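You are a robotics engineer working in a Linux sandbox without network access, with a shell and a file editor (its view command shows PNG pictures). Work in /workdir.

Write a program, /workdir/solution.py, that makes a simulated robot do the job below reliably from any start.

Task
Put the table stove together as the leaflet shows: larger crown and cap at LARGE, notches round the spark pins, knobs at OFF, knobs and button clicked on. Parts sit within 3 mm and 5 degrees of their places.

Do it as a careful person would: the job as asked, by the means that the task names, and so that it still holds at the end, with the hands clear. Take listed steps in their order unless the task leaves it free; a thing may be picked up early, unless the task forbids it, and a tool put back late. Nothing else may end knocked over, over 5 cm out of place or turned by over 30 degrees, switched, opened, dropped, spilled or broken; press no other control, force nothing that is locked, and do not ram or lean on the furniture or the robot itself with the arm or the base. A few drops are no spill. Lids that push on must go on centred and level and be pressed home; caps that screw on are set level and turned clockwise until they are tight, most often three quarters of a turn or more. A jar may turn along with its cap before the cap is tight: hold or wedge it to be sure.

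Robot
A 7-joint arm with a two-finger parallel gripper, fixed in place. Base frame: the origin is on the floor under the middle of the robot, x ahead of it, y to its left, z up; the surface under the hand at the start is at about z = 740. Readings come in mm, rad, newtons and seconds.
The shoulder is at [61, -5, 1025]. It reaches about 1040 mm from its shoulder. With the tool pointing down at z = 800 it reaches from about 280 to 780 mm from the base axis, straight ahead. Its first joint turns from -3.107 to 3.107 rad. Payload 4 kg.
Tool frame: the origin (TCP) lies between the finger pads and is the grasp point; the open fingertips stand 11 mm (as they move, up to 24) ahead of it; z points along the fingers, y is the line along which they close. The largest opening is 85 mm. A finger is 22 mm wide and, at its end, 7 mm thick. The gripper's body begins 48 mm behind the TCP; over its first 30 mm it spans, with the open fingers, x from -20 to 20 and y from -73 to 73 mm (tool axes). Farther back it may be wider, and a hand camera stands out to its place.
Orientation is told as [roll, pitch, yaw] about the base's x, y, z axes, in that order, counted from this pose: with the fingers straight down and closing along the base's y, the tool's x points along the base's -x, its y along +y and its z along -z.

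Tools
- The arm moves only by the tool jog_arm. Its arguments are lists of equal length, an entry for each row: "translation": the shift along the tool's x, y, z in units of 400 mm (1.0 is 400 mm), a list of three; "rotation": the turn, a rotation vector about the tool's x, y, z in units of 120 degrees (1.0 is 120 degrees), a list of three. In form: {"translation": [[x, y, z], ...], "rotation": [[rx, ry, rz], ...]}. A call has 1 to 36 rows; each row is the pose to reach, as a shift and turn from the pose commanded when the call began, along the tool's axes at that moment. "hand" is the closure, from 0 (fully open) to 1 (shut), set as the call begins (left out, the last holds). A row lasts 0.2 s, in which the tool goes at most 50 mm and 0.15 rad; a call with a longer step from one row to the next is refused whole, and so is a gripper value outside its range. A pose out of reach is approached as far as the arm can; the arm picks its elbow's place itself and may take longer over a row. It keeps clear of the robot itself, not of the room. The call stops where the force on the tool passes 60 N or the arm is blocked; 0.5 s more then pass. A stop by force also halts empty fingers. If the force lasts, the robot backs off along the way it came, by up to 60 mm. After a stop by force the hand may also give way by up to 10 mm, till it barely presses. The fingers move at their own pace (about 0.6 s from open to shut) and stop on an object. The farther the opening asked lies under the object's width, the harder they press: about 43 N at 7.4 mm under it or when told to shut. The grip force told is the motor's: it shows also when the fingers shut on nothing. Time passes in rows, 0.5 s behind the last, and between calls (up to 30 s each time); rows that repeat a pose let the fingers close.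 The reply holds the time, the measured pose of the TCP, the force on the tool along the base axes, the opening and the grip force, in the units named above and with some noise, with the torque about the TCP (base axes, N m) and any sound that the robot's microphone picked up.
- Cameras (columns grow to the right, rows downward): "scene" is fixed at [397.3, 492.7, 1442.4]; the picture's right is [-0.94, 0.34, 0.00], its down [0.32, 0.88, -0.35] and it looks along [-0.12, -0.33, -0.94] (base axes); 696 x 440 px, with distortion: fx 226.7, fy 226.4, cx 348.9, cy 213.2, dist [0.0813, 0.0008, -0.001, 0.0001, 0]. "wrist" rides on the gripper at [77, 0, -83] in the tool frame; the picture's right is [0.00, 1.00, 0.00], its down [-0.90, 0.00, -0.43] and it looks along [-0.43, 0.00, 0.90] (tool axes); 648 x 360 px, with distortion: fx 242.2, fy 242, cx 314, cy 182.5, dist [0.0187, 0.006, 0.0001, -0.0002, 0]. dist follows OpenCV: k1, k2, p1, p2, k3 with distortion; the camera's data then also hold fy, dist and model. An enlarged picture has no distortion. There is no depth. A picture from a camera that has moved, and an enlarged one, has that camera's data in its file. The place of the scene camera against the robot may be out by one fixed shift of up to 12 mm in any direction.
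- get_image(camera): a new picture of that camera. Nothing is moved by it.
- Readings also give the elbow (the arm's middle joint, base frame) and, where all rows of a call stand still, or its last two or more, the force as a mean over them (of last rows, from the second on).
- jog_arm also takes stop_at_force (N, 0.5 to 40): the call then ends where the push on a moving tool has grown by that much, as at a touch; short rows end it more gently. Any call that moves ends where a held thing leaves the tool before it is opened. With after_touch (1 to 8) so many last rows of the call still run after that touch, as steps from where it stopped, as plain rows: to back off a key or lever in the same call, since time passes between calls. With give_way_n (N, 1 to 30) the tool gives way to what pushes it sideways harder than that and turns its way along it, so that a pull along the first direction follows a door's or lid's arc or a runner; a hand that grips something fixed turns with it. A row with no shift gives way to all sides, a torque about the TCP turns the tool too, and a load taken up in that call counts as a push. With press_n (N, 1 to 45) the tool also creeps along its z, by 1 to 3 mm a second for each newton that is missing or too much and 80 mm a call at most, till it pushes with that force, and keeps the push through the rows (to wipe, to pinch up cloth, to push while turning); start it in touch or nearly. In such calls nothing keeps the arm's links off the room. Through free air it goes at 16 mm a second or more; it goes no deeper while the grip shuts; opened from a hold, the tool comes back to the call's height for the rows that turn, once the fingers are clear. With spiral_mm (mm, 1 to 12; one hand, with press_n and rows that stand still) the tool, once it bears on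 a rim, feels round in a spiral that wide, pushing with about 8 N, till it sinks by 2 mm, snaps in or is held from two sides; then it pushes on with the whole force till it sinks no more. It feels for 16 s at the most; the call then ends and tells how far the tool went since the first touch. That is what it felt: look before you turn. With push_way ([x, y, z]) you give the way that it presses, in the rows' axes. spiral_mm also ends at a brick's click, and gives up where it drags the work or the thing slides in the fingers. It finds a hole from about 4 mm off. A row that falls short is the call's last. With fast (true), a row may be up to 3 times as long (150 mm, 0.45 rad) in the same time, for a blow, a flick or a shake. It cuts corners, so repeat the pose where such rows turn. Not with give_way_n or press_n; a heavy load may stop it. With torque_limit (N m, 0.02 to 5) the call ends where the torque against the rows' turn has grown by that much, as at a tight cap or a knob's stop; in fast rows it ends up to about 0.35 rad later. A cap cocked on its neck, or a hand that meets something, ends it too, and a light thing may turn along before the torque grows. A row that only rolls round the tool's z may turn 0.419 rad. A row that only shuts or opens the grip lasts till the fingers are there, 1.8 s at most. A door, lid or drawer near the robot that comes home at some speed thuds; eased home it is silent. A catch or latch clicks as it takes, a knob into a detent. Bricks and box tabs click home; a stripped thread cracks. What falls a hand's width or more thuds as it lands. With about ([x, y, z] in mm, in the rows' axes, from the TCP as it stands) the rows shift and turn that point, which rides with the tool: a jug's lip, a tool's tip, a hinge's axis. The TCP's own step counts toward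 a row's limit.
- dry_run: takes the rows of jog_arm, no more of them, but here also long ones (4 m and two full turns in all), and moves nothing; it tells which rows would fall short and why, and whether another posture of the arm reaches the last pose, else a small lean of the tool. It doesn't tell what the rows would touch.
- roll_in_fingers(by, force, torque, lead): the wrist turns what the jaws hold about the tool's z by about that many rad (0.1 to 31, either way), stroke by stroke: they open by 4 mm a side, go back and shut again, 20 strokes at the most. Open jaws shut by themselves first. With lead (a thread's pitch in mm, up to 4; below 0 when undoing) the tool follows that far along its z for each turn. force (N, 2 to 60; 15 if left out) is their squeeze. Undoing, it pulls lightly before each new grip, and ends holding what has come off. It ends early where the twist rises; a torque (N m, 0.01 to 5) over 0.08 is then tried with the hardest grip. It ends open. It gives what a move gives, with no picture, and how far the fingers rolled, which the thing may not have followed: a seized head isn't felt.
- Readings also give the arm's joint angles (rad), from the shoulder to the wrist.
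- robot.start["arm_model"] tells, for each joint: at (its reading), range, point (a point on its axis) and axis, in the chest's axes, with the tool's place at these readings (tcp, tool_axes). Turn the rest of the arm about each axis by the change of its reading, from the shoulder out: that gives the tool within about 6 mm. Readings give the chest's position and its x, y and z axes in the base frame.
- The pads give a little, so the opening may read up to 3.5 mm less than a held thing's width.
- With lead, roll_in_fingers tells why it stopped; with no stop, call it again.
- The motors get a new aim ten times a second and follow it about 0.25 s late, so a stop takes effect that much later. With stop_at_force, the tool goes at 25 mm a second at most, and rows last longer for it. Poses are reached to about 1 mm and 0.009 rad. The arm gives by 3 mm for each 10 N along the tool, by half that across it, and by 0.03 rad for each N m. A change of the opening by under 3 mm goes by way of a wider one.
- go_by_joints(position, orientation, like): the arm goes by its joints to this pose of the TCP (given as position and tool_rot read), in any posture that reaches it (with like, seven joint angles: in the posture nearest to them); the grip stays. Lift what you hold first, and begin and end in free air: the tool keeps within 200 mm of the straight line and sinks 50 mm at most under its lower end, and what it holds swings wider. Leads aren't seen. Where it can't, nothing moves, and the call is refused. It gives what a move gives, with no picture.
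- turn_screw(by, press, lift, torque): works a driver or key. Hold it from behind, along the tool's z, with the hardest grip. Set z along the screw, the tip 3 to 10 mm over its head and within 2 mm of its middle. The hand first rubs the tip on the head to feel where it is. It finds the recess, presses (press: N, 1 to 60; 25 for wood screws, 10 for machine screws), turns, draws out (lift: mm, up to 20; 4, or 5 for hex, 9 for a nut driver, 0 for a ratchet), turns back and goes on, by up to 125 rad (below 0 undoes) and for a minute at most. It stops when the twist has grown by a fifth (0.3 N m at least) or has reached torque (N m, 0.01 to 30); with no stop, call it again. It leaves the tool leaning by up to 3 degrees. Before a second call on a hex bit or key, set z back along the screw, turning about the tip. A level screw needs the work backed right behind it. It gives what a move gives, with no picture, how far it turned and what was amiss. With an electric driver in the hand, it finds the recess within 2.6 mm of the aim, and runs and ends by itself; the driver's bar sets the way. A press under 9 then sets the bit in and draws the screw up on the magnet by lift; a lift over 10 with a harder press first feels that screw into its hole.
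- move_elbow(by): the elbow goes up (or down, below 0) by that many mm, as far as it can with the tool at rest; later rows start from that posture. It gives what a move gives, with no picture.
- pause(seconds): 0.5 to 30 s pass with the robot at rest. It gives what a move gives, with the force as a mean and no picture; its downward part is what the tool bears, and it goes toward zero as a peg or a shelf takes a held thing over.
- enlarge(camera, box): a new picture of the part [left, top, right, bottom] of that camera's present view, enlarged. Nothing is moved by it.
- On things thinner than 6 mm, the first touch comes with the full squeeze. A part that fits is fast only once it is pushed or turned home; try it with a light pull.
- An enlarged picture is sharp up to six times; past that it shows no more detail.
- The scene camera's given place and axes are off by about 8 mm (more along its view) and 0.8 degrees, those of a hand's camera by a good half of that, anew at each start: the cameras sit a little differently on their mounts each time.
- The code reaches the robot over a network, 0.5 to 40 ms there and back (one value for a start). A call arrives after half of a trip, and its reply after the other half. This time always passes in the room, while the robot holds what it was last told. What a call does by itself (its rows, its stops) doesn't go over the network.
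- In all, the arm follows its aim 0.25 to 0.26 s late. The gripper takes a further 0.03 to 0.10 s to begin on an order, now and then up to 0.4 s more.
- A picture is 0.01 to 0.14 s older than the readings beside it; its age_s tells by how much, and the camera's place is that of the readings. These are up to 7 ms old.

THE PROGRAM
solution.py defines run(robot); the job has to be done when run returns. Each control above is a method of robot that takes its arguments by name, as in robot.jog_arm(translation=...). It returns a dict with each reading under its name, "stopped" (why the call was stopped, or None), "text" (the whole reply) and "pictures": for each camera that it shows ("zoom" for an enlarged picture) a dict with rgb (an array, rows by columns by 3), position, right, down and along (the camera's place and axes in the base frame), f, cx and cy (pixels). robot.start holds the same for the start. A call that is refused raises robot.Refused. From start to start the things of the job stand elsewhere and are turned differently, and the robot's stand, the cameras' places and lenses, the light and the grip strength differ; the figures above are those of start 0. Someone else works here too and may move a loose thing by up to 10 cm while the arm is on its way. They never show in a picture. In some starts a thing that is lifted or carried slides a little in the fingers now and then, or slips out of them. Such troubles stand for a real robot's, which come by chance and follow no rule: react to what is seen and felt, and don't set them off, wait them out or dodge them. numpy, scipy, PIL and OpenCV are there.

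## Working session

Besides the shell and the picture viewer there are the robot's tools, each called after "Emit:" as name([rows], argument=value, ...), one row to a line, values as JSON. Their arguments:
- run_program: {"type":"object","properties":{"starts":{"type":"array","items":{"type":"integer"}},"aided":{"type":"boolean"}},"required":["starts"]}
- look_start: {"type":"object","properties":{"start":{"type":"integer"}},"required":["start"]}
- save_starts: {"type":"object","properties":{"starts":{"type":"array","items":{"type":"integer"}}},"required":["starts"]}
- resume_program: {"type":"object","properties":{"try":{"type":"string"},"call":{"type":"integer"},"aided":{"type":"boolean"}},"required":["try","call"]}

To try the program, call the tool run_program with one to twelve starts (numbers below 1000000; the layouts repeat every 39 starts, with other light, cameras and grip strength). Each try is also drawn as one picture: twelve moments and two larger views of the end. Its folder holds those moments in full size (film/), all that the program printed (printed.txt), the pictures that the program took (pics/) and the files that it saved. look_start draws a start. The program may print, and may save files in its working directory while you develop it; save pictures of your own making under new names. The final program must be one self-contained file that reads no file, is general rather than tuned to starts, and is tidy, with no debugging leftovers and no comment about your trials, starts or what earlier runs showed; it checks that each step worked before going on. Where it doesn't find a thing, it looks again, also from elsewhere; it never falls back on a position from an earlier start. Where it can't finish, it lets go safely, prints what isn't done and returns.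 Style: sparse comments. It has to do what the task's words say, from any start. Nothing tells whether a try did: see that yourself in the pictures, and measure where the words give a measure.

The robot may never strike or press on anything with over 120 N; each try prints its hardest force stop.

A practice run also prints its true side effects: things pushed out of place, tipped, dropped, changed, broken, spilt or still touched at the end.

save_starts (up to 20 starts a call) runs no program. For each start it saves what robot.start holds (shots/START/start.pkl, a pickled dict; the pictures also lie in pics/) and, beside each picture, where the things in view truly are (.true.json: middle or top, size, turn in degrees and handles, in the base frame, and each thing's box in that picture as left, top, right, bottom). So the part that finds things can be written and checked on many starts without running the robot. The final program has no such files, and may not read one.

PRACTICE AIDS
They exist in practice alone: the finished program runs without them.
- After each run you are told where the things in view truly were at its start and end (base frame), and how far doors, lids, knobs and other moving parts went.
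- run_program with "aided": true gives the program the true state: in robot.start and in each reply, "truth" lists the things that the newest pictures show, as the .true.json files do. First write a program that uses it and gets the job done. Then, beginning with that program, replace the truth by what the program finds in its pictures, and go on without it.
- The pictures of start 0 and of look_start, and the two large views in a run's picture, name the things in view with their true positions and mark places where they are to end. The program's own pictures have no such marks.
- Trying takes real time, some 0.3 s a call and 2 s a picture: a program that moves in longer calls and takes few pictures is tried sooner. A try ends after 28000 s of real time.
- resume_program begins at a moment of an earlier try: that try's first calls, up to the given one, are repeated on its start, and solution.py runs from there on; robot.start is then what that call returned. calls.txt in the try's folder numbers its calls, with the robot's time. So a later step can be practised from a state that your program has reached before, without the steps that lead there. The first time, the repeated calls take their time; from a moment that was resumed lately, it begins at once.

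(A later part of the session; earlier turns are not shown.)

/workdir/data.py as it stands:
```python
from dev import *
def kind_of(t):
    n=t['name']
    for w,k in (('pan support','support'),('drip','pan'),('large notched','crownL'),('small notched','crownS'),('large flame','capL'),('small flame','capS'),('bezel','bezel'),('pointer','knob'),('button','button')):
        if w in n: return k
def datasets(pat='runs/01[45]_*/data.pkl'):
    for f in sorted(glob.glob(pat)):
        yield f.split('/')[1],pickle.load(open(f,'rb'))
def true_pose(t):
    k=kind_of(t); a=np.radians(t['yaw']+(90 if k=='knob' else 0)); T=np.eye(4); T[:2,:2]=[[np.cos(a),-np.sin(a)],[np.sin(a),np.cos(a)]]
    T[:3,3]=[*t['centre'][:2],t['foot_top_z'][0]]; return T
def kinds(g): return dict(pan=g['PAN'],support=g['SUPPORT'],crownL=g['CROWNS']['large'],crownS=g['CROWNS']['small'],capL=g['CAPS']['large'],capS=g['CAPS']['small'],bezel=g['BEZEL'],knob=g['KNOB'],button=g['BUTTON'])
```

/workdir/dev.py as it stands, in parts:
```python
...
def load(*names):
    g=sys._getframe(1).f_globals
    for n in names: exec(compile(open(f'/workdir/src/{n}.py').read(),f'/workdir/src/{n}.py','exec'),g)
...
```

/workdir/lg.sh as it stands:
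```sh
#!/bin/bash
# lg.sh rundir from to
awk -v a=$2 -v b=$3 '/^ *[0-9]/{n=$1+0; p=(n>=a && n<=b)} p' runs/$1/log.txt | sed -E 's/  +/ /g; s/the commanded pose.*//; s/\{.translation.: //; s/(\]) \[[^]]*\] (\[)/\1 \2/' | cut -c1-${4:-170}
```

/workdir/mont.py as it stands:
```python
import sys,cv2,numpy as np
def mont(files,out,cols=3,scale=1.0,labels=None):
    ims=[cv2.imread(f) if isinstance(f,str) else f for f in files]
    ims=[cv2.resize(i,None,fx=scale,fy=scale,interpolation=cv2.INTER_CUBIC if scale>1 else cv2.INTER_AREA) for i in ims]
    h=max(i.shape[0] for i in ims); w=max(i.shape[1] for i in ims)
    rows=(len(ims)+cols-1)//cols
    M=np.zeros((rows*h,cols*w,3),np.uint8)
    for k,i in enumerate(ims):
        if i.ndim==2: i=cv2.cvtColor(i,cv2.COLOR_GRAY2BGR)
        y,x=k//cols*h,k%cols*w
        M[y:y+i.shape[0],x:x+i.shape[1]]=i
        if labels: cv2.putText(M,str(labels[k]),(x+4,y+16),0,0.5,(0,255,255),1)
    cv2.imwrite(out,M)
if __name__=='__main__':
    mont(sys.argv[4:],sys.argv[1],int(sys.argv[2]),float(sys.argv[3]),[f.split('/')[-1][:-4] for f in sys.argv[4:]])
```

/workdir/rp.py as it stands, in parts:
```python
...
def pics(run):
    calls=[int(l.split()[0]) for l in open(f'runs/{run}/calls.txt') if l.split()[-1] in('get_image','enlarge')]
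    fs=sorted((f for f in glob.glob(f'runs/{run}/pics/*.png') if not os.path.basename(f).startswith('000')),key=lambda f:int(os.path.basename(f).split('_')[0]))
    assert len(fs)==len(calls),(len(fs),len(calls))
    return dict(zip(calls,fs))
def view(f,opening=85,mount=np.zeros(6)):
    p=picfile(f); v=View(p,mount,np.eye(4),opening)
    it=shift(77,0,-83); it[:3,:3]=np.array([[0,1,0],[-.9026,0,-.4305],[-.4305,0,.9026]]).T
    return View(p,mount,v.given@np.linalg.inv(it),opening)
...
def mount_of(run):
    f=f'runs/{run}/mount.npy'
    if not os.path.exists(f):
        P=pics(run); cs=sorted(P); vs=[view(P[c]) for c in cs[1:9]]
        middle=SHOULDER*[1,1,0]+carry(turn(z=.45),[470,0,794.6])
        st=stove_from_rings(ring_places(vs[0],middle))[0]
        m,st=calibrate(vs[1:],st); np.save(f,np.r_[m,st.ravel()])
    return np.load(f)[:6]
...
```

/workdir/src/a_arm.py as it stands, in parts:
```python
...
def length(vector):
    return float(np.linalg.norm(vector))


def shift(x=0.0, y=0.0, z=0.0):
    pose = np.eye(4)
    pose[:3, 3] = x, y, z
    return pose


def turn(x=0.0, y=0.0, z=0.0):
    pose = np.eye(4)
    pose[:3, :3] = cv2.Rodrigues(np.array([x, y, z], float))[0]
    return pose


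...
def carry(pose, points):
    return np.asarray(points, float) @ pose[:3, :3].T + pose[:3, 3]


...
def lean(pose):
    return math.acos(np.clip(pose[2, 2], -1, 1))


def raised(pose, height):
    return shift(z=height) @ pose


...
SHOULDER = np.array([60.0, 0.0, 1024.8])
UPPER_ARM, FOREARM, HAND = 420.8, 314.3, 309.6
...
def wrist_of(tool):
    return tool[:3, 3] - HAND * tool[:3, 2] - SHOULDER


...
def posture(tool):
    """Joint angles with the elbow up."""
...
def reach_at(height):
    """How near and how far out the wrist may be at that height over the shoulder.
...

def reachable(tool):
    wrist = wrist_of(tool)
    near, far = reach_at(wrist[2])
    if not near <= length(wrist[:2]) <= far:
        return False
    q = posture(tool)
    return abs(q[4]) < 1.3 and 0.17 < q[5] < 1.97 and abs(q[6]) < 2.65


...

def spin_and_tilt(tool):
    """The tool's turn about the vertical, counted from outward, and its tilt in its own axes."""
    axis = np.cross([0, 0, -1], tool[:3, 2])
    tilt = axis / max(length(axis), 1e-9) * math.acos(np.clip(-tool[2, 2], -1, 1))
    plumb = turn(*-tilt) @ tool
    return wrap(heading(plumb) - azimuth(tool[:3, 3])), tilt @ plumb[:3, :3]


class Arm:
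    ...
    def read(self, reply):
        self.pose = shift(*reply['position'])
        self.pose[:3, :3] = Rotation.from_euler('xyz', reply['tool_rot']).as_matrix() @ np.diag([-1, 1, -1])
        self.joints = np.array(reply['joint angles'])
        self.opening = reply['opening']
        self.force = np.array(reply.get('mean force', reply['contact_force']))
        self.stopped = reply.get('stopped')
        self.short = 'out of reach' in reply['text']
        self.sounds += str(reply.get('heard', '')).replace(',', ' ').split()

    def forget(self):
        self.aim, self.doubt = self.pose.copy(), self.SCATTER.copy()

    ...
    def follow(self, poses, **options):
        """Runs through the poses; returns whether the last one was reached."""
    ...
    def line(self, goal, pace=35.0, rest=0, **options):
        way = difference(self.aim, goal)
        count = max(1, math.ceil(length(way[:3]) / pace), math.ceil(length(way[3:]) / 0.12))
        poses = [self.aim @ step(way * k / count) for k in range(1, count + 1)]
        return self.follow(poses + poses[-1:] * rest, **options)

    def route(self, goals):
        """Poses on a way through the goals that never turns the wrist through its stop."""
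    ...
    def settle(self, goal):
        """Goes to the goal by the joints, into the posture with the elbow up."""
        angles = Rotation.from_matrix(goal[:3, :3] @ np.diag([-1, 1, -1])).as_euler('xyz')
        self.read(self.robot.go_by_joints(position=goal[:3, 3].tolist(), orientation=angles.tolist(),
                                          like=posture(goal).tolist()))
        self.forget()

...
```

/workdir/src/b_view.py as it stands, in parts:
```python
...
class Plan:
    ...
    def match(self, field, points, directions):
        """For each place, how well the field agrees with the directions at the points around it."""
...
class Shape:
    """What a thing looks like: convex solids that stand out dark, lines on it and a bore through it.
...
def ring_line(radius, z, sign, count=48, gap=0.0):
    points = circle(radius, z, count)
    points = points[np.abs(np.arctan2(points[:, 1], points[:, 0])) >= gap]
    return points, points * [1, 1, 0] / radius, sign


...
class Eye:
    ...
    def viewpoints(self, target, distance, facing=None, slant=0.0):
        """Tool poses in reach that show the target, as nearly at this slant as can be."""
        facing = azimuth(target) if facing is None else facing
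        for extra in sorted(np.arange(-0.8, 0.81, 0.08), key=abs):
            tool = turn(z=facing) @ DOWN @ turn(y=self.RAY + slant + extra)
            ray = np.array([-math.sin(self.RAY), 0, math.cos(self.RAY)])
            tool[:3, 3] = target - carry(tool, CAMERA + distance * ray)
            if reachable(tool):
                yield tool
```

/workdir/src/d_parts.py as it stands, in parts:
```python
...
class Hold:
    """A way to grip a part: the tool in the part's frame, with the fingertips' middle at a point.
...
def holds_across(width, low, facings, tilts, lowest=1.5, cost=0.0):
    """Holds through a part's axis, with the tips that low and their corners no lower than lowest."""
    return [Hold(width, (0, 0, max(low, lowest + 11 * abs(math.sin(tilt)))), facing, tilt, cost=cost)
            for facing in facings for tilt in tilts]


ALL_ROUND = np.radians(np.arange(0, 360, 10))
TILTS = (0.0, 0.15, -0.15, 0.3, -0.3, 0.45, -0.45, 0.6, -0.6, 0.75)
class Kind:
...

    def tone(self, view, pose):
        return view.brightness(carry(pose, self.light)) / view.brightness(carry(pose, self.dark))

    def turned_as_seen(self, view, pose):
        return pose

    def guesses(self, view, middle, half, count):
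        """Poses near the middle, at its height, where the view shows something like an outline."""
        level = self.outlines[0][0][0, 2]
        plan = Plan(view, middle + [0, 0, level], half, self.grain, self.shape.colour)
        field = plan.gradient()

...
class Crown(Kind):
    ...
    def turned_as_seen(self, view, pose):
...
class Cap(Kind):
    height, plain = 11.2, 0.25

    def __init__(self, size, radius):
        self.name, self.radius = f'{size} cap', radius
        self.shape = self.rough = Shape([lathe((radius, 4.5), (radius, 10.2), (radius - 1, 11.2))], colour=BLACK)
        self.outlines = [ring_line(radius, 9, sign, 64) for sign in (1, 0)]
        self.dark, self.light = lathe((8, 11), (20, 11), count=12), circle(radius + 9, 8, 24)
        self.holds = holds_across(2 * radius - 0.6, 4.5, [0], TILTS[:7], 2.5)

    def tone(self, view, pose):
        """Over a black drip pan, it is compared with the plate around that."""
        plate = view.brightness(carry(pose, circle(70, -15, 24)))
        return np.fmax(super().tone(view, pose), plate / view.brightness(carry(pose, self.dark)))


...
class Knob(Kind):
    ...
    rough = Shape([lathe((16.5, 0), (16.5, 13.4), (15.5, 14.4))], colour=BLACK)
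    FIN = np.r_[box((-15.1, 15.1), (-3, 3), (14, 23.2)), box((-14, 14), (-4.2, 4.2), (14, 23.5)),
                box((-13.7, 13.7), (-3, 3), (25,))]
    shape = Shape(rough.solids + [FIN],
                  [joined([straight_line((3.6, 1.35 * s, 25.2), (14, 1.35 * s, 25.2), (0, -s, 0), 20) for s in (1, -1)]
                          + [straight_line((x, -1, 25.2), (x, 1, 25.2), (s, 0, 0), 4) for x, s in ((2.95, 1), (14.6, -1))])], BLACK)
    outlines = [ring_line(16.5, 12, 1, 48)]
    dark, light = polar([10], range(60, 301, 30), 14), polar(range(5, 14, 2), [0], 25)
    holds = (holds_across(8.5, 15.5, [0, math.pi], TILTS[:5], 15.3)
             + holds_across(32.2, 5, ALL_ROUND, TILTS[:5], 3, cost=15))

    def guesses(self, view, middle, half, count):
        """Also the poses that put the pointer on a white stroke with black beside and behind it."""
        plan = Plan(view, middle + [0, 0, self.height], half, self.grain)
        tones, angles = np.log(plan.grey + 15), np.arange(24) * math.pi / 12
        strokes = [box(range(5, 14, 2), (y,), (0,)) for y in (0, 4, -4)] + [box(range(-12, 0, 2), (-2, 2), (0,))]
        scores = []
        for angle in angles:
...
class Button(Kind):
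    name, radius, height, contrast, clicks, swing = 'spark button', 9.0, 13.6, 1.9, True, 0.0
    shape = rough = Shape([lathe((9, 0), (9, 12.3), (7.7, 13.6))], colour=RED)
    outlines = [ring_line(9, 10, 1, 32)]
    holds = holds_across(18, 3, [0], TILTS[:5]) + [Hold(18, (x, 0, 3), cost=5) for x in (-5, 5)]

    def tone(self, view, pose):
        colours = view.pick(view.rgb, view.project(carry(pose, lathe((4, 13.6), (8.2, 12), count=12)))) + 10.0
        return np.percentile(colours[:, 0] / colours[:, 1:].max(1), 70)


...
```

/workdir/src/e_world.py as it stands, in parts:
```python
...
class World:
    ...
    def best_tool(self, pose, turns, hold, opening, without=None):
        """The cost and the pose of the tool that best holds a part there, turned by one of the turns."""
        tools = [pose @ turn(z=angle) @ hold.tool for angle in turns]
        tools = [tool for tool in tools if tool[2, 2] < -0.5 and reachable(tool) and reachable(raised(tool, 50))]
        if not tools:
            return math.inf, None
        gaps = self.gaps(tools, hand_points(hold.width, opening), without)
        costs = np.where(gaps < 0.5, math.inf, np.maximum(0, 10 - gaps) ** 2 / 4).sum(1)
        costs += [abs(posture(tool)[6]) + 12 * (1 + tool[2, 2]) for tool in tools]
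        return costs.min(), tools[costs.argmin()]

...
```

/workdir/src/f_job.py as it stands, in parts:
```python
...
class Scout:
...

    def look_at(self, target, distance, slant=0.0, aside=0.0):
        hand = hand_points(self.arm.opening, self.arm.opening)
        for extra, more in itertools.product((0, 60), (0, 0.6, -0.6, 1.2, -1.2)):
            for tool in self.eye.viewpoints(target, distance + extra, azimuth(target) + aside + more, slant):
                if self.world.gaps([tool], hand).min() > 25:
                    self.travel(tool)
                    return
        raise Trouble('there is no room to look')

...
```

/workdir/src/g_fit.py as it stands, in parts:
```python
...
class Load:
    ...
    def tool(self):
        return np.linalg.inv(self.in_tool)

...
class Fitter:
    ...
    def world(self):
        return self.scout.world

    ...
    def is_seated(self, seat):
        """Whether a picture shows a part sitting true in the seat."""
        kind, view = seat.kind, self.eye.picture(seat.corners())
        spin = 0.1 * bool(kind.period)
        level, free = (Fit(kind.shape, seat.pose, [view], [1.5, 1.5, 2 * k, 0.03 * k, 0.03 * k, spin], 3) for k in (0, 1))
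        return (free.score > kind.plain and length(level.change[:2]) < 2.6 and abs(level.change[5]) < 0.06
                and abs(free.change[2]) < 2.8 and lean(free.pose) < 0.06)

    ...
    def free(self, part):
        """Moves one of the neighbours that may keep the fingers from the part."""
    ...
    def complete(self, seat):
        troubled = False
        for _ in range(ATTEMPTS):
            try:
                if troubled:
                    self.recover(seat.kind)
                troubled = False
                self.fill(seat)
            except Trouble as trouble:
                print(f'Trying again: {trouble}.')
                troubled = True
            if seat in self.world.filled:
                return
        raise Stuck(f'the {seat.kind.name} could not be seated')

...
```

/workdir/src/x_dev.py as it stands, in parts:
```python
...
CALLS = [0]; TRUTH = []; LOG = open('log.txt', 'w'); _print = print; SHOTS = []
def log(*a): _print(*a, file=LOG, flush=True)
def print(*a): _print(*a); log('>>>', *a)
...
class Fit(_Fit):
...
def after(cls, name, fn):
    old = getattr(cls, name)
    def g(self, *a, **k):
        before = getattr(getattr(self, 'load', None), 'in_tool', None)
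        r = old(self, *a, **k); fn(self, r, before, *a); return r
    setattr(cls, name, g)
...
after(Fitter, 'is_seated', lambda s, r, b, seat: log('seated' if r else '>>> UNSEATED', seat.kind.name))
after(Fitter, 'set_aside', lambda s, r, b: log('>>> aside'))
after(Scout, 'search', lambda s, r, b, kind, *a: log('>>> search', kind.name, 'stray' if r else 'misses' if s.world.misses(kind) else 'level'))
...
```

```bash
cd /workdir; for d in runs/023_*; do echo == $d; grep -E '>>>' $d/log.txt | sed -E 's/  +/ /g; s/Trying again: //' | cut -c5-110 | uniq -c | head -30 | grep -v 'DROP\.$'; done; grep -h -B2 UNSEATED runs/023_*/log.txt | grep is_seated | sed -E 's/  +/ /g' | cut -c1-170
```

```text
== runs/023_start12
      1 search drip pan level
      1 DROP drip pan from [-440. -72. 65.] to [-438. -68. -44.] tilt 0 call 57
      1 search drip pan stray
      1 DROP drip pan from [109. 20. 33.] to [110. 18. 7.] tilt 0 call 102
      1 in its seat drip pan
      1 search small cap stray
      1 DROP small cap from [110. 20. 58.] to [111. 19. 30.] tilt 0 call 191
      1 in its seat small cap
      1 search spark button stray
      1 DROP spark button from [145. -94. 66.] to [143. -98. 7.] tilt 0 call 344
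      1 UNSEATED knob
      1 search knob stray
      1 in its seat knob
      1 UNSEATED knob
      1 the knob does not sit right.
      1 search knob stray
      1 in its seat knob
      1 UNSEATED knob
      1 the knob does not sit right.
      1 search knob stray
      1 in its seat knob
      1 The stove is put together.
== runs/023_start13
      1 search small cap level
      1 DROP small cap from [298. 30. 50.] to [293. 33. -45.] tilt 0 call 151
      1 the arm was stopped on its way: stopped in row 3: the held thing left the tool; the commanded pose is now 
      1 search small cap level
      1 search pan support stray
      1 DROP pan support from [288. 45. 68.] to [292. 40. -2.] tilt 15 call 226
      1 search knob bezel stray
      1 DROP knob bezel from [-165. -100. 68.] to [-165. -99. 2.] tilt 0 call 275
      1 UNSEATED knob
      1 the knob does not sit right.
      1 search knob stray
      1 in its seat knob
      1 UNSEATED knob
      1 the knob does not sit right.
      1 search knob stray
      1 in its seat knob
      1 UNSEATED knob
      1 the knob does not sit right.
      1 search knob stray
      1 in its seat knob
      1 search spark button stray
      1 DROP spark button from [172. -85. 65.] to [168. -84. 7.] tilt 0 call 499
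      1 UNSEATED large cap
      1 search large cap stray
      1 in its seat large cap
      1 The stove is put together.
== runs/023_start14
      1 the arm was stopped on its way: out of reach.
      1 aside
      1 the arm was stopped on its way: out of reach.
      1 aside
      1 real slip.
      1 the arm was stopped on its way: out of reach.
      1 search large cap level
      1 the arm was stopped on its way: out of reach.
      1 aside
      1 the arm was stopped on its way: out of reach.
      1 aside
      1 the arm was stopped on its way: out of reach.
      1 aside
      1 the arm was stopped on its way: out of reach.
      1 aside
      1 the arm was stopped on its way: out of reach.
      1 aside
      1 the arm was stopped on its way: out of reach.
      1 search pan support level
      1 the arm was stopped on its way: out of reach.
      1 search pan support level
      1 the arm was stopped on its way: out of reach.
      1 search pan support level
      1 the arm was stopped on its way: out of reach.
      1 search pan support level
      1 the arm was stopped on its way: out of reach.
      1 search pan support level
      1 the arm was stopped on its way: out of reach.
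      1 search pan support level
      1 the arm was stopped on its way: out of reach.
== runs/023_start16
      1 search large cap level
      1 DROP large cap from [-266. -9. 62.] to [-293. -35. -45.] tilt 180 call 138
      1 the large cap does not go home.
      1 aside
      1 search pan support misses
      1 DROP pan support from [411. 69. 66.] to [407. 70. -28.] tilt 0 call 265
      1 search pan support misses
      1 search pan support level
      1 search knob bezel level
      1 DROP knob bezel from [291. -72. 56.] to [274. -82. -43.] tilt 15 call 327
      1 search spark button level
      1 DROP spark button from [ 242. -131. 67.] to [ 237. -130. -48.] tilt 0 call 410
      1 the spark button cannot be gripped where it lies.
      1 search spark button level
      1 the spark button cannot be gripped where it lies.
      1 search spark button level
      1 the spark button cannot be gripped where it lies.
      1 search spark button level
      1 the spark button cannot be gripped where it lies.
      1 search spark button level
      1 the spark button cannot be gripped where it lies.
      1 search spark button level
      1 the spark button cannot be gripped where it lies.
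      1 search spark button level
      1 the spark button cannot be gripped where it lies.
      1 Stopped: the spark button could not be seated. Not in place: spark button.
380 is_seated<g knob score 0.59 sight 1.00 swell -0.1 [ 0. 0.4 -0. -0. -0. -0.2] [357.9 -35. 800. ] lean 0.0 TRUE d=[ 0.9 1. -0.5] yaw 0 tilt 0
380 is_seated<g knob score 0.66 sight 1.00 swell 0.2 [ 1.6 -0.1 3.2 -0.6 -1.3 -0.4] [359.5 -35.3 803.1] lean 1.5 TRUE d=[2.3 0.8 2.6] yaw -0 tilt 0
411 is_seated<g knob score 0.63 sight 1.00 swell -0.0 [-0.3 0.1 0. 0. -0. -0. ] [357.6 -35.2 800. ] lean 0.0 TRUE d=[ 0.6 0.8 -0.5] yaw 0 tilt 0
411 is_seated<g knob score 0.64 sight 1.00 swell 0.2 [ 1.6 -0.1 2.9 -0.6 -1.2 -0. ] [359.5 -35.4 802.8] lean 1.3 TRUE d=[2.3 0.7 2.3] yaw 0 tilt 0
449 is_seated<g knob score 0.63 sight 1.00 swell 0.0 [-0.5 0.2 0. 0. 0. -0.2] [357.5 -35.2 800. ] lean 0.0 TRUE d=[ 0.5 0.8 -0.5] yaw 0 tilt 0
449 is_seated<g knob score 0.67 sight 1.00 swell 0.3 [ 2.3 0.2 4.1 0. -1.6 -0.2] [360.2 -35.1 804.1] lean 1.6 TRUE d=[2.8 0.9 3.6] yaw 0 tilt 0
355 is_seated<g knob score 0.55 sight 1.00 swell 0.2 [-0.4 -0. 0. -0. -0. -0.5] [364.2 26.5 799.5] lean 0.0 TRUE d=[ 0.2 -0.5 -1. ] yaw 0 tilt 0
355 is_seated<g knob score 0.66 sight 1.00 swell 0.4 [ 2.1 -0.1 3.6 0. -1.3 -0.2] [366.7 26.4 803.1] lean 1.3 TRUE d=[ 2.4 -0.6 2.6] yaw 1 tilt 0
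394 is_seated<g knob score 0.57 sight 1.00 swell 0.2 [-0.3 0. 0. -0. 0. -0.1] [364.3 26.6 799.5] lean 0.0 TRUE d=[ 0.3 -0.4 -1. ] yaw -0 tilt 0
394 is_seated<g knob score 0.66 sight 1.00 swell 0.3 [ 2.5 -0. 3.8 0.1 -1.2 0.2] [367.1 26.4 803.3] lean 1.2 TRUE d=[ 2.9 -0.6 2.8] yaw -0 tilt 0
434 is_seated<g knob score 0.58 sight 1.00 swell 0.0 [-0.1 0.1 0. -0. -0. -0.2] [364.5 26.6 799.5] lean 0.0 TRUE d=[ 0.5 -0.4 -1. ] yaw -0 tilt 0
434 is_seated<g knob score 0.66 sight 1.00 swell 0.2 [ 2.2 0. 3. 0. -1.1 0. ] [366.8 26.5 802.5] lean 1.1 TRUE d=[ 2.6 -0.5 2. ] yaw -0 tilt 0
525 is_seated<g large cap score 0.22 sight 1.00 swell 0.2 [ 0.2 1.3 0. -0. -0. -0. ] [501.3 241.2 818.5] lean 0.0 TRUE d=[ 0.3 0.2 -0.9] yaw -0 tilt 0
525 is_seated<g large cap score 0.25 sight 1.00 swell -0.3 [-0.3 0.8 -3.6 -0.3 0.2 -0. ] [500.9 241.7 814.9] lean 0.3 TRUE d=[-0.1 0.7 -4.5] yaw -0 tilt 0
```

```bash
cd /workdir; grep -n 'out of reach' runs/023_start14/log.txt | grep jog | sed -E 's/  +/ /g' | cut -c1-330 | sed -n '1,2p;9,11p'; python3 - <<'E'
import re
L=[l for l in open('/workdir/runs/023_start14/log.txt') if re.match(r' +\d+ (jog|go_)',l)]
i=next(k for k,l in enumerate(L) if 'reach' in l)
for l in L[i-16:i+2]: print(re.sub(r' +',' ',l)[:130].strip())
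E
```

```text
102: 87 jog {'translation': 19} [607. 149.6 878.6] [-0.23 1.46 -1.89 1.27 -1.58 -1.92 3.06] [-0.1 0.4 0.7] 57.5 41.6 out of reach, approached as far as the arm can: row 11 (row 11: joint 7 at its end (1 is at the shoulder); short by 6.0 mm and 0.052 rad)
168: 127 jog {'translation': 24} [ 540.1 -200.8 881.9] [-0.68 1.3 -1.43 0.97 -1.91 -2.05 3.06] [ 0.2 -0.5 0.7] 49.5 41.4 out of reach, approached as far as the arm can: row 16 (row 16: joint 6, 7 at its end (1 is at the shoulder); short by 3.0 mm and 0.105 rad)
366: 251 jog {'translation': 20} [435.5 199.2 879.2] [-0.14 1.55 -2.07 1.81 -1.72 -2.05 3.06] [ 0. 0.5 -1.1] 58.9 41.3 out of reach, approached as far as the arm can: row 10 (row 10: joint 6, 7 at its end (1 is at the shoulder); short by 15.0 mm and 0.087 rad)
475: 318 jog {'translation': 9} [ 524.8 -462.6 916. ] [-1.14 1.37 -1.84 0.86 -1.54 -1.84 3.06] [-0.1 0. 0. ] 60.6 0.0 out of reach, approached as far as the arm can: row 5 (row 5: joint 7 at its end (1 is at the shoulder); short by 12.0 mm and 0.105 rad)
482: 325 jog {'translation': 9} [ 523.2 -460.9 916. ] [-1.14 1.38 -1.87 0.87 -1.52 -1.85 3.06] [0.4 0. 0.4] 60.6 0.1 out of reach, approached as far as the arm can: row 5 (row 5: joint 7 at its end (1 is at the shoulder); short by 12.0 mm and 0.105 rad)
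65 jog {'translation': 2} [ 405.6 -502.4 818.2] [-1.17 1.03 -0.68 1.15 -2.33 -1.24 2.69] [0. 0.7 0.4] 16.8 0.1
66 jog {'translation': 9, 'stop_at_force': 4} [ 406.8 -502.4 771.8] [-1.17 1.1 -0.66 1.18 -2.29 -1.16 2.65] [ 0.1 0.3 -0.3] 16.8
67 jog {'translation': 4, 'hand': 1.0} [ 407. -502.4 772.8] [-1.16 1.09 -0.66 1.17 -2.29 -1.17 2.65] [ 0. -0.6 -0.2] 4.4 38.9
69 jog {'translation': 2} [ 407.4 -502.6 802. ] [-1.17 1.06 -0.68 1.16 -2.31 -1.22 2.67] [-0.3 0.2 -0.4] 4.4 38.2
70 jog {'translation': 15} [ 549.8 -141.3 855. ] [-0.59 0.87 -0.76 1.43 -2.4 -1.26 2.1 ] [-0.7 -0.2 -0.2] 4.4 39.4
72 jog {'translation': 2} [ 548.8 -140.2 851.9] [-0.58 0.87 -0.76 1.44 -2.4 -1.26 2.1 ] [-0.4 0.2 -0.5] 4.4 39.5
73 jog {'translation': 11, 'stop_at_force': 6} [ 548.2 -138.5 823.7] [-0.57 0.91 -0.74 1.46 -2.37 -1.2 2.06] [-2.3 -0.5 4.2] 4.4
74 jog {'translation': 4, 'hand': 0.8} [ 548.2 -138.6 823.7] [-0.57 0.91 -0.74 1.46 -2.37 -1.2 2.07] [-1.2 0.1 -0.9] 16.8 0.0
75 jog {'translation': 4} [ 549.9 -137.8 864.5] [-0.58 0.86 -0.78 1.42 -2.41 -1.28 2.1 ] [ 1.1 -0.5 0.4] 16.8 0.1
77 jog {'translation': 13} [621.8 216.1 872.8] [-0.12 0.97 -1.03 1.37 -2.2 -1.12 2.52] [-0.1 0.1 0. ] 16.8 0.1
79 jog {'translation': 4, 'hand': 0.1941176470588235} [621.9 215.8 873.1] [-0.13 0.97 -1.03 1.37 -2.2 -1.12 2.52] [ 0. -0.1 -0.6]
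80 jog {'translation': 6} [679. 236.5 817.6] [ 0.09 1.21 -0.92 0.83 -2.29 -1.39 2.39] [ 0.1 -0.4 -0.2] 68.3 0.0
82 jog {'translation': 2} [678.6 237.3 813.3] [ 0.09 1.21 -0.92 0.84 -2.28 -1.38 2.39] [-0.2 -0.4 -0.1] 68.3 0.0
83 jog {'translation': 9, 'stop_at_force': 4} [679.6 237. 768.6] [ 0.08 1.27 -0.91 0.86 -2.25 -1.31 2.37] [ 0. 0.5 -0.3] 68.3 0.2
84 jog {'translation': 4, 'hand': 1.0} [679.6 237.1 768.7] [ 0.08 1.27 -0.91 0.86 -2.25 -1.31 2.37] [-0.4 0. 0.1] 57.5 41.4
86 jog {'translation': 3} [679.7 237.6 798.4] [ 0.09 1.23 -0.89 0.84 -2.29 -1.35 2.39] [ 1. -0.4 -0.5] 57.5 41.9
87 jog {'translation': 19} [607. 149.6 878.6] [-0.23 1.46 -1.89 1.27 -1.58 -1.92 3.06] [-0.1 0.4 0.7] 57.5 41.6 out of reach, app
88 jog {'translation': 2} [604.6 150.8 909.2] [-0.18 1.48 -2.04 1.24 -1.49 -2.05 3.06] [-0.1 0.1 -0.2] 57.5 41.7
```

```bash
cd /workdir; python3 - <<'E'
import re
L=[l for l in open('/workdir/runs/023_start14/log.txt') if re.match(r' +\d+ (jog|go_)',l)]
for l in L[:22]: print(re.sub(r' +',' ',l)[:100].strip())
E
grep -A3 -i 'joint' runs/023_start14/calls.txt | head -5; python3 -c "
import pickle;s=pickle.load(open('shots/14/start.pkl','rb'));print(s['joint angles'],s['position'],s['tool_rot'],[j['range'] for j in s['arm_model']['joints']] if 'joints' in s['arm_model'] else s['arm_model'])"
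```

```text
2 go_ {} [ 447.8 187.6 1083.7] [ 0.42 0.22 -0.03 1.49 0. 1.35 0. ] [ 0.4 -0.1 -0.3] 85.0 0.1
4 jog {'translation': 10} [455.4 -77.6 974.7] [-0.03 0.13 0.24 2.01 -0.14 0.74 0.34] [-0.7 -0.2 -0.
6 jog {'translation': 16} [513.9 -11.5 978.4] [-0.17 0.41 -0.04 1.57 -0.17 1.17 1.75] [0.1 0.7 0.4]
8 jog {'translation': 7} [ 512.9 -135.9 913. ] [-0.74 0.83 -0.15 1.33 -0.51 1.48 2.35] [ 0.9 -0.5 -
10 jog {'translation': 18} [539.7 31.5 990.4] [ 0.32 0.57 0.46 1.32 -0.23 1.45 0.12] [ 0.8 -0.1 -0.
12 jog {'translation': 9} [ 404.9 -187.7 933. ] [-0.76 0.15 0.1 2.37 -1.24 0.5 1.93] [ 0. 0.9 -0.6]
14 jog {'translation': 16} [514.4 -24.9 912.4] [ 0.95 0.87 0.96 1.66 -3.04 -1.04 1.34] [ 0.1 -0.3 -
16 jog {'translation': 7} [ 513.9 -148.1 980. ] [-0.06 0.43 0.22 1.55 -3.05 -1.13 1.78] [0.3 0.8 0.
18 jog {'translation': 10} [ 570.3 -454. 993.3] [-0.95 0.95 -0.77 0.71 -2.5 -1.47 2.89] [-0.2 -0.2
26 jog {'translation': 9} [ 331.8 -418.7 994.5] [-1.62 0.57 -1.02 1.55 -2.56 -1.15 2.66] [ 1.3 0.2
30 jog {'translation': 11} [ 341.9 -74.4 1000.9] [-1.29 0.51 -1.48 1.86 -2.7 -1.4 2.55] [ 0. 0.4 -1
32 jog {'translation': 12} [334.9 286.9 993.7] [-0.18 0.53 -1.45 1.85 -2.48 -1.13 2.48] [-0.4 0.2 0
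38 jog {'translation': 9} [573.8 311.8 995.1] [ 0.06 0.86 -1.13 1.15 -2.31 -1.39 2.64] [-1.5 -0.3 -
42 jog {'translation': 10} [314.8 321.3 904.7] [ 0.07 0.65 -1.24 2. -2.27 -0.92 2.3 ] [-0.6 -0.2 -0
44 jog {'translation': 4, 'hand': 0.8} [314.9 321.3 904.7] [ 0.07 0.65 -1.24 2. -2.27 -0.92 2.3 ] [
45 jog {'translation': 7} [325.4 419.8 825.5] [ 0.62 0.95 -0.89 1.5 -2.29 -1.25 1.93] [-0.1 -0.1 0.
47 jog {'translation': 2} [325.8 421.2 819.5] [ 0.63 0.96 -0.88 1.5 -2.27 -1.24 1.91] [-0.9 -0.6 1.
48 jog {'translation': 10, 'stop_at_force': 4} [325.8 420.7 774.3] [ 0.66 1.03 -0.84 1.52 -2.21 -1.
49 jog {'translation': 4, 'hand': 1.0} [325.8 420.6 774.2] [ 0.65 1.03 -0.84 1.52 -2.21 -1.18 1.86]
51 jog {'translation': 2} [325.9 421.5 804.8] [ 0.64 0.98 -0.87 1.51 -2.25 -1.23 1.89] [-0.7 -0.6 -
52 jog {'translation': 15} [462.8 66.2 856.8] [-0.48 0.74 -1.14 2.04 -2.06 -0.98 2.92] [-0.1 -0.9 -
54 jog {'translation': 2} [464.2 67.4 853.2] [-0.47 0.74 -1.13 2.03 -2.05 -0.97 2.91] [ 0.6 0.9 -1.
2 6.7 s go_by_joints
3 6.7 s get_image
4 9.4 s jog_arm
5 9.4 s get_image
[-1.068, 0.073, 0.023, 1.581, -0.002, 1.487, -2.051] [220.9, -304.6, 1108.7] [0.0, 0.0, 0.0] {'at': [-1.06797, 0.07348, 0.02304, 1.58074, -0.00175, 1.48737, -2.05024], 'range': [[-3.05433, 3.05433], [-2.19911, 2.19911], [-3.05433, 3.05433], [0.03491, 2.53073], [-3.05433, 3.05433], [-2.04204, 2.04204], [-3.05433, 3.05433]], 'point': [[60.0, 0.0, -128.4], [55.3, -2.6, 0.0], [57.1, -19.2, 209.8], [70.2, -29.8, 419.6], [171.7, -211.1, 402.2], [220.6, -304.7, 393.4], [220.8, -304.6, 226.0]], 'axis': [[0.0, 0.0, 1.0], [0.8762, 0.4819, 0.0], [-0.0354, 0.0643, -0.9973], [0.8871, 0.4616, -0.0017], [-0.4599, 0.8841, 0.0833], [0.8871, 0.4615, 0.0001], [-0.0001, 0.0, 1.0]], 'slides': [False, False, False, False, False, False, False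], 'tcp': [220.8, -304.6, 83.9], 'tool_axes': [[-1.0, -0.0003, -0.0001], [-0.0003, 1.0, 0.0], [0.0001, 0.0, -1.0]]}
```

```bash
cd /workdir; cat > t30.py <<'E'
from rp import *
for r in sorted(glob.glob(sys.argv[1])):
    L=[(int(m[1]),np.array(m[2].split(),float),np.array(m[3].split(),float)) for l in open(r+'/log.txt') if (m:=re.match(r' +(\d+) (?:jog|go_) .*?\[([^]]*)\] \[([^]]*)\]',l))]
    b=np.array([q[5]*math.cos(q[4]) for c,p,q in L]); c=np.array([c for c,p,q in L]); z=np.array([p[2] for c,p,q in L]); Q=np.array([q for c,p,q in L])
    print(r[5:],'calib %.2f rest %.2f'%(b[c<17].min(),b[c>=17].min()),c[c>=17][b[c>=17].argmin()],z[c>=17][b[c>=17].argmin()],'minq6 %.2f minq2 %.2f maxq3 %.2f'%(Q[:,5].min(),Q[:,1].min(),np.abs(Q[:,2]).max()))
E
python3 t30.py 'runs/02[013]_*'; cat t10.py
```

```text
020_start1 calib 0.80 rest 0.35 340 861.9 minq6 0.36 minq2 0.13 maxq3 1.23
020_start2 calib 0.94 rest 0.40 259 864.0 minq6 0.42 minq2 0.16 maxq3 1.24
020_start22 calib 0.24 rest 0.47 332 866.6 minq6 0.27 minq2 0.13 maxq3 1.07
020_start3 calib 0.82 rest 0.22 340 821.2 minq6 0.22 minq2 0.14 maxq3 1.30
020_start4 calib 0.90 rest 0.16 68 774.5 minq6 0.21 minq2 0.12 maxq3 0.80
020_start6 calib 0.25 rest 0.47 186 855.3 minq6 0.26 minq2 0.19 maxq3 0.85
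021_start15 calib 0.55 rest 0.15 275 844.9 minq6 0.23 minq2 0.15 maxq3 0.74
021_start22 calib 0.23 rest 0.50 224 773.0 minq6 0.26 minq2 0.17 maxq3 1.07
021_start24 calib 0.23 rest 0.38 265 856.2 minq6 0.23 minq2 0.16 maxq3 1.14
021_start26 calib 0.24 rest 0.48 244 864.6 minq6 0.26 minq2 0.17 maxq3 1.13
021_start32 calib 0.20 rest 0.26 229 780.2 minq6 0.20 minq2 0.14 maxq3 1.10
021_start36 calib 0.38 rest 0.35 66 774.1 minq6 0.38 minq2 0.14 maxq3 0.94
021_start37 calib 1.03 rest 0.29 287 781.8 minq6 0.37 minq2 0.16 maxq3 1.10
021_start8 calib 0.98 rest 0.18 67 823.9 minq6 0.20 minq2 0.15 maxq3 0.81
023_start12 calib 0.85 rest 0.22 314 824.4 minq6 0.22 minq2 0.13 maxq3 1.58
023_start13 calib 0.76 rest 0.35 341 784.2 minq6 0.40 minq2 0.14 maxq3 1.60
023_start14 calib 0.16 rest -0.19 332 915.0 minq6 -2.06 minq2 0.13 maxq3 2.10
023_start16 calib 0.70 rest 0.35 431 853.0 minq6 0.37 minq2 0.12 maxq3 1.36
from data import *
load('a_arm','b_view','c_stove','d_parts','e_world')
import time
K=kinds(globals())
def layout(s):
    th={}
    for c in ('scene','wrist'):
        for t in json.load(open(f'shots/{s}/pics/000_{c}.true.json'))['things']: th[(t['name'],tuple(t['centre']))]=t
    th=[t for t in th.values() if 'size' in t]
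    def P(t,z): return shift(*t['centre'][:2],z)@turn(z=math.radians(t['yaw']))
    st=[t for t in th if t['name']=='table stove'][0]
    w=World(P(st,794.6),-1)
    w.trays=[P(t,740) for t in th if 'tray' in t['name']]
    l=[t for t in th if 'leaflet' in t['name']]
    if l: w.leaflet=P(l[0],740)
    for t in th:
        if kind_of(t):
            T=true_pose(t); T[2,3]=t['foot_top_z'][1]-K[kind_of(t)].height if t['tilt'] else (743.7 if T[2,3]==744 else T[2,3])
            w.loose.append(Part(K[kind_of(t)],T))
    return w
if __name__=='__main__':
  for s in range(int(sys.argv[1]),39,2):
    w=layout(s); out=[]; t0=time.time()
    for seat in w.seats:
        c=[p for p in w.loose if p.kind is seat.kind]
        if not c: out.append('MISSING'); continue
        p=min(c,key=lambda p:p.apart(seat.pose))
        m=w.plan(p,seat.pose,seat.kind.turns()); txt=''
        if m is None or m.cost>90:
            spot=w.free_spot(p); m1=w.plan(p,spot,ALL_ROUND) if spot is not None else None
            txt=f'{m.cost:.0f}' if m else ''
            if m1 is None: txt+='NONE'
            else:
                txt+=f'R{m1.cost:.0f}/{spin_and_tilt(m1.source)[1][1]:.1f}>'; p.pose=m1.target@np.linalg.inv(m1.hold.tool); m=w.plan(p,seat.pose,seat.kind.turns())
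        if m:
            t=spin_and_tilt(m.source)[1][1]
            txt+=f'{m.cost:.0f}'+(f'/{t:.1f}' if abs(t)>0.05 else '')+('n' if m.opening-m.hold.width<10 else '')+('b' if m.hold.width==32.2 else '')
        out.append(txt); w.loose.remove(p); w.filled.append(seat)
    print(s,' '.join(o.ljust(8) for o in out),f'{time.time()-t0:.0f}s')
```

```bash
cd /workdir; cat > t31.py <<'E'
from rp import *
def fk(q):
    T=turn(z=q[0])@turn(y=q[1]); e=carry(T,[0,0,UPPER_ARM]); T=T@shift(z=UPPER_ARM)@turn(z=-q[2]*S)@turn(y=q[3]); return e,carry(T,[0,0,FOREARM])
for r in sorted(glob.glob(sys.argv[1])):
    L=[(int(m[1]),np.array(m[2].split(),float),np.array(m[3].split(),float)) for l in open(r+'/log.txt') if (m:=re.match(r' +(\d+) (?:jog|go_) .*?\[([^]]*)\] \[([^]]*)\]',l))]
    S=1; out=[]
    for c,p,q in L:
        e,w=fk(q); n=np.cross([0,0,1],w); n/=length(n); out.append((e@n,length(w+SHOULDER-p),e[2]+1025))
    out=np.array(out); print(r[5:],'hand %.0f..%.0f'%(out[:,1].min(),out[:,1].max()),'elbow aside pct50/90/100',np.percentile(abs(out[:,0]),[50,90,100]).round(),'end %.0f lowest %.0f'%(out[-1,0],out[:,2].min()))
E
python3 t31.py 'runs/02[13]_*'
```

```text
021_start15 hand 301..315 elbow aside pct50/90/100 [ 27.  91. 127.] end -27 lowest 1158
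021_start22 hand 302..319 elbow aside pct50/90/100 [ 50. 122. 190.] end -2 lowest 1109
021_start24 hand 304..320 elbow aside pct50/90/100 [ 35.  92. 135.] end 10 lowest 1125
021_start26 hand 299..318 elbow aside pct50/90/100 [ 44. 119. 165.] end -59 lowest 1109
021_start32 hand 305..319 elbow aside pct50/90/100 [ 31.  71. 156.] end 21 lowest 1129
021_start36 hand 301..314 elbow aside pct50/90/100 [ 24.  91. 162.] end -51 lowest 1088
021_start37 hand 301..316 elbow aside pct50/90/100 [ 33.  62. 161.] end -26 lowest 1181
021_start8 hand 304..317 elbow aside pct50/90/100 [ 32.  64. 130.] end 3 lowest 1238
023_start12 hand 302..321 elbow aside pct50/90/100 [ 72. 167. 225.] end 147 lowest 1129
023_start13 hand 305..320 elbow aside pct50/90/100 [ 78. 195. 244.] end 145 lowest 1158
023_start14 hand 290..313 elbow aside pct50/90/100 [232. 278. 301.] end -146 lowest 1017
023_start16 hand 305..318 elbow aside pct50/90/100 [ 32.  75. 227.] end 26 lowest 1129
```

```bash
cd /workdir; ./lg.sh 023_start16 136 175 175 | grep -v jog | grep -v 'check_load\|pick<'; python3 - <<'E'
from rp import *
P=pics('023_start16'); cs=[c for c in P if 136<=c<=146]; print(cs)
for i,c in enumerate(cs): cv2.imwrite(f'v/p{i}.png',(255*(cv2.imread(P[c])/255.)**.6).astype(np.uint8))
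os.system('python3 mont.py v/m1.png 3 0.8 '+' '.join(f'v/p{i}.png' for i in range(min(6,len(cs)))))
E
```

```text
138 recognise<examine large cap score 0.96 sight 1.00 swell -0.1 [-0. 0.2 -0.4 -0. -0. -0.6] [472.2 272.3 740.7] lean 0.7 TRUE d=[ 0.2 -0.7 -3.7] yaw -0 tilt 180
>>> search large cap level
>>> DROP large cap from [-266. -9. 62.] to [-293. -35. -45.] tilt 180 call 138
140 recognise<examine large cap score 1.00 sight 1.00 swell 0.0 [-0. -0. 0. -0.4 0.1 -0. ] [472.2 272.4 740.8] lean 0.6 TRUE d=[ 0.3 -0.6 -3.6] yaw -0 tilt 180
143 measure<pick large cap score 0.96 sight 1.00 swell 0.0 [ 0.2 -0.2 -0. -0.4 -0.4 -0. ] [472.4 272.1 740.8] lean 0.4 TRUE d=[ 0.4 -0.8 -3.6] yaw 0 tilt 180
143 measure<pick large cap score 0.93 sight 1.00 swell -0.0 [ 0. -0. -0. -0. 0. -0.] [472.4 272.1 740.8] lean 0.4 TRUE d=[ 0.4 -0.8 -3.6] yaw 0 tilt 180
143 measure<pick large cap score 0.88 sight 1.00 swell -1.9 [ 0.7 0.9 -0.5 -0. -0. -0. ] [473.1 273.1 743.2] lean 0.0 TRUE d=[ 1.1 0.1 -1.2] yaw 0 tilt 180
slide large cap [ 0. 0. 0. -0. -0. -0.] 59.1
down large cap [ 1.4 -0.5 3. 0.1 -0.1 0.2] True [-0.7 -0.3 -0.3]
slide large cap [ 1. 0.7 4. -1.7 0. -0. ] 59.1
home large cap False [ 6. -1.1 6.4 -1.7 -0.3 0. ] []
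slide large cap [-1.3 -0.8 -3.8 1.6 0. 0. ] 59.1
down large cap [ 0.1 -1. 2.5 -0.1 -0.1 -0. ] True [-0.5 -0.4 0.3]
slide large cap [ 0.9 0.7 3.2 -0.8 0. -0. ] 59.1
home large cap False [-0.7 -3.5 5.6 -0.7 0.3 0. ] []
slide large cap [-0.9 -0.7 -3. 0.8 0. -0. ] 59.1
down large cap [-0.2 0.4 2.6 -0.2 -0.2 -0. ] True [-1.4 -0.7 -0.2]
slide large cap [-0.4 0.2 1.8 -0.2 4.4 0. ] 59.1
home large cap False [-2.1 -3.3 3.9 -0.4 4.1 -0.1] []
>>> Trying again: the large cap does not go home.
slide large cap [ 0.3 -0.6 -1.9 -0.1 -3.7 0. ] 59.1
[137, 138, 140, 143]
```

View /workdir/v/m1.png

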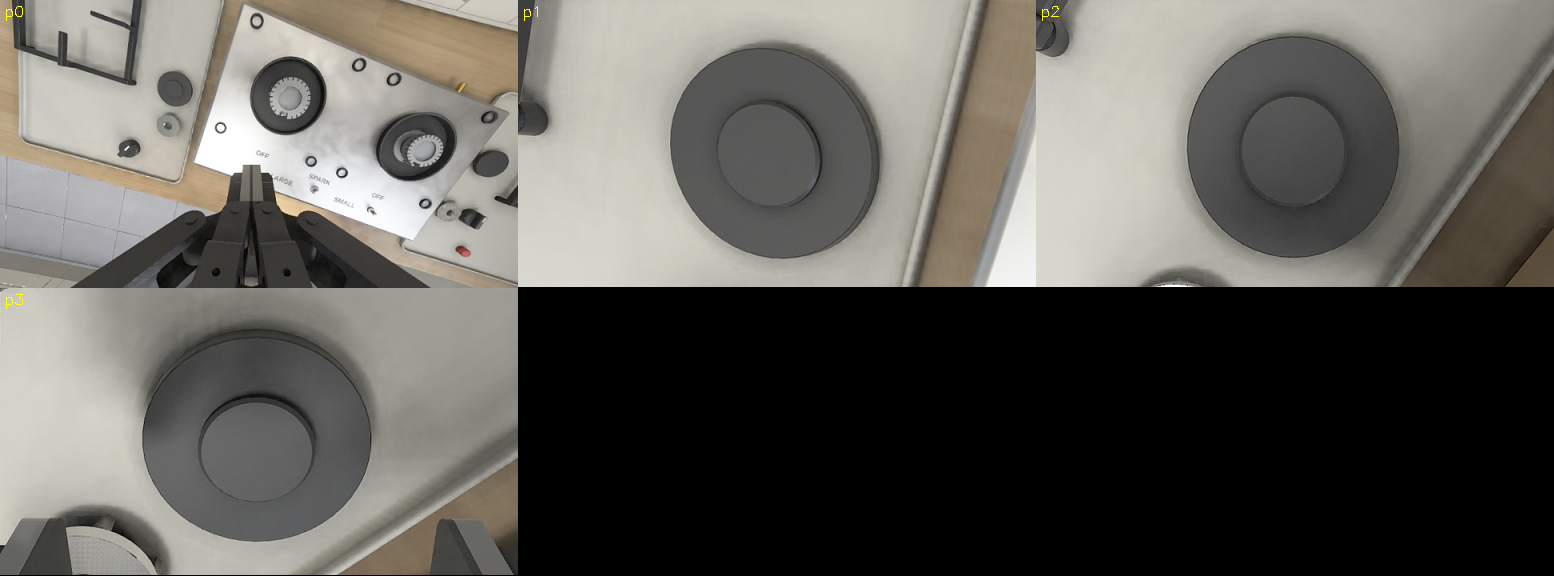

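```bash
cd /workdir; python3 - <<'E'
def sub(f,a,b,n=1):
    s=open(f).read(); assert s.count(a)>=1,(f,a); open(f,'w').write(s.replace(a,b) if n==0 else s.replace(a,b,n))
f='src/a_arm.py'
s=open(f).read(); i=s.index('def reachable(tool):'); j=s.index('def spin_and_tilt')
s=s[:i]+'''def wrist_bend(tool):
    """How far the hand is bent down from the forearm. Near 0 the wrist may flip over."""
    q = posture(tool)
    return q[5] * math.cos(q[4])


def reachable(tool, bend=0.17):
    wrist = wrist_of(tool)
    near, far = reach_at(wrist[2])
    if not near <= length(wrist[:2]) <= far:
        return False
    q = posture(tool)
    return wrist_bend(tool) > bend and abs(q[4]) < 1.3 and q[5] < 1.97 and abs(q[6]) < 2.65


def within_reach(tool):
    """The pose, moved toward or away from the robot as far as the reach and the wrist demand."""
    wrist = wrist_of(tool)
    near, far = reach_at(wrist[2])
    radius = length(wrist[:2])
    for allowed in np.clip(np.clip(radius, near - 5, far + 5) + np.arange(0, 100, 3), 0, far + 5):
        moved = shift(*wrist[:2] * (allowed / radius - 1)) @ tool
        if wrist_bend(moved) > 0.15:
            break
    return moved


'''+s[j:]
open(f,'w').write(s)
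sub(f,'''        self.joints = np.array(reply['joint angles'])
''','''        self.joints, self.elbow = np.array(reply['joint angles']), np.array(reply['elbow'])
''')
sub(f,'''    def forget(self):''','''    def twisted(self):
        """Whether the arm has left the posture for which the moves are planned."""
        across = np.cross([0, 0, 1], wrist_of(self.pose))
        return (self.short or self.joints[1] < -0.1 or self.joints[5] < 0
                or abs((self.elbow - SHOULDER) @ across) > 200 * length(across))

    def forget(self):''')
sub('src/b_view.py',"            if reachable(tool):\n                yield tool","            if reachable(tool, bend=0.42):\n                yield tool")
sub('src/e_world.py',"costs += [abs(posture(tool)[6]) + 12 * (1 + tool[2, 2]) for tool in tools]","costs += [abs(posture(tool)[6]) + 12 * (1 + tool[2, 2]) + 40 * max(0, 0.35 - wrist_bend(tool)) for tool in tools]")
f='src/f_job.py'
sub(f,'''    def look_at(self, target, distance, slant=0.0, aside=0.0):
''','''    def untwist(self):
        """Brings the empty arm back into its usual posture, high over the stove."""
        arm = self.arm
        home = next(self.eye.viewpoints(carry(self.world.stove, [0, -40, 0]), 380))
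        arm.line(within_reach(raised(arm.aim, max(0, home[2, 3] - arm.aim[2, 3]))))
        arm.follow(arm.route([home]))
        arm.settle(home)

    def look_at(self, target, distance, slant=0.0, aside=0.0):
        if self.arm.twisted():
            self.untwist()
''')
f='src/g_fit.py'
sub(f,'''        return (free.score > kind.plain and length(level.change[:2]) < 2.6 and abs(level.change[5]) < 0.06
                and abs(free.change[2]) < 2.8 and lean(free.pose) < 0.06)''','''        return (level.score > max(kind.plain, free.score - 0.18) and lean(free.pose) < 0.06
                and length(level.change[:2]) < 2.6 and abs(level.change[5]) < 0.06)''')
f='src/d_parts.py'
sub(f,'''    def tone(self, view, pose):
        """Over a black''','''    def turned_as_seen(self, view, pose):
        """Upside down, its outline is the same, but the spigot shows."""
        flipped = pose @ shift(z=15.7) @ turn(x=math.pi)
        spigot = Fit(self.SPIGOT, flipped, [view], [0.5, 0.5, 0, 0, 0, 0], 2)
        return flipped if pose[2, 2] > 0 and spigot.score > 0.4 else pose

    def tone(self, view, pose):
        """Over a black''')
sub(f,"    height, plain = 11.2, 0.25\n","    height, plain = 11.2, 0.25\n    SPIGOT = Shape(lines=[ring_line(14.5, 0, 0)])\n")
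sub(f,"    holds = holds_across(18, 3, [0], TILTS[:5]) + [Hold(18, (x, 0, 3), cost=5) for x in (-5, 5)]",
'''    holds = holds_across(18, 3, [0], TILTS) + [Hold(18, (x, 0, 3 + 9 * abs(tilt)), 0, tilt, cost=5)
                                               for x in (-5, 5) for tilt in TILTS[:7]]''')
sub(f,"holds = (holds_across(8.5, 15.5, [0, math.pi], TILTS[:5], 15.3)\n             + holds_across(32.2, 5, ALL_ROUND, TILTS[:5], 3, cost=15))","holds = (holds_across(8.5, 15.5, [0, math.pi], TILTS[:5], 15.3)\n             + holds_across(32.2, 5, ALL_ROUND, TILTS, 3, cost=15))")
sub('src/x_dev.py',"after(Fitter, 'set_aside'","after(Scout, 'untwist', lambda s, r, b: log('>>> untwist', CALLS[0]))\nafter(Fitter, 'set_aside'")
E
cat > t32.py <<'E'
from rp import *
import collections
S=collections.defaultdict(list)
for r in sorted(glob.glob('runs/02[013]_*')):
    run=r.split('/')[1]; P=pics(run); m=mount_of(run); 
    for l in open(r+'/log.txt'):
        mm=re.match(r'(\d+) (recognise|measure)\S* (\S+ cap) score (\S+) .*\] \[(.*)\] lean (\S+) TRUE d=\[(.*)\] .* tilt (\d+)',l)
        if mm and float(mm[4])>.5 and length(np.array(mm[7].split(),float)[:2])<3:
            v=view(P[int(mm[1])],85,m); pose=shift(*np.array(mm[5].split(),float))
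            for R in (14,14.5,15):
                f=Fit(Shape(lines=[ring_line(R,0,0)]),pose@shift(z=15.7)@turn(x=math.pi),[v],[.5,.5,0,0,0,0],2); S[int(mm[8])>90,R].append(f.score)
for k,v in S.items(): print(k,len(v),np.sort(v)[[0,1,len(v)//2,-2,-1]])
E
python3 t32.py; (python3 t10.py 0 > v/a.txt & python3 t10.py 1 > v/b.txt; wait; cat v/a.txt v/b.txt | sort -n | grep -E 'R|NONE|MISS|[ ][4-9][0-9]' | sed -E 's/  +/ /g')
```

```text
(False, 14) 189 [0.   0.   0.   0.01 0.01]
(False, 14.5) 189 [0.   0.   0.   0.01 0.02]
(False, 15) 189 [0.   0.   0.   0.02 0.03]
(True, 14) 8 [0.58 0.87 0.96 1.   1.  ]
(True, 14.5) 8 [0.48 0.48 0.5  0.71 0.71]
(True, 15) 8 [0.34 0.34 0.34 0.52 0.59]
15 2 3 NONE 5/0.2 3 3 20/0.2 12 18 19 3 28/-0.5b 2 3s
22 2 3 R10/0.5>2 6 3 3 29/0.3 12 18 19 1 4 2 2s
26 3 2 11/-0.5 NONE 3 3 20/0.2 12 19 18 1 1 0 2s
32 2 3 5/0.2 5/-0.2 3 3 29/0.3 12 18 19 3 52/-0.3nb 2 2s
36 2 2 7/0.3 42/-0.6 3 3 29/0.3 12 18 18 2 2 0 2s
```

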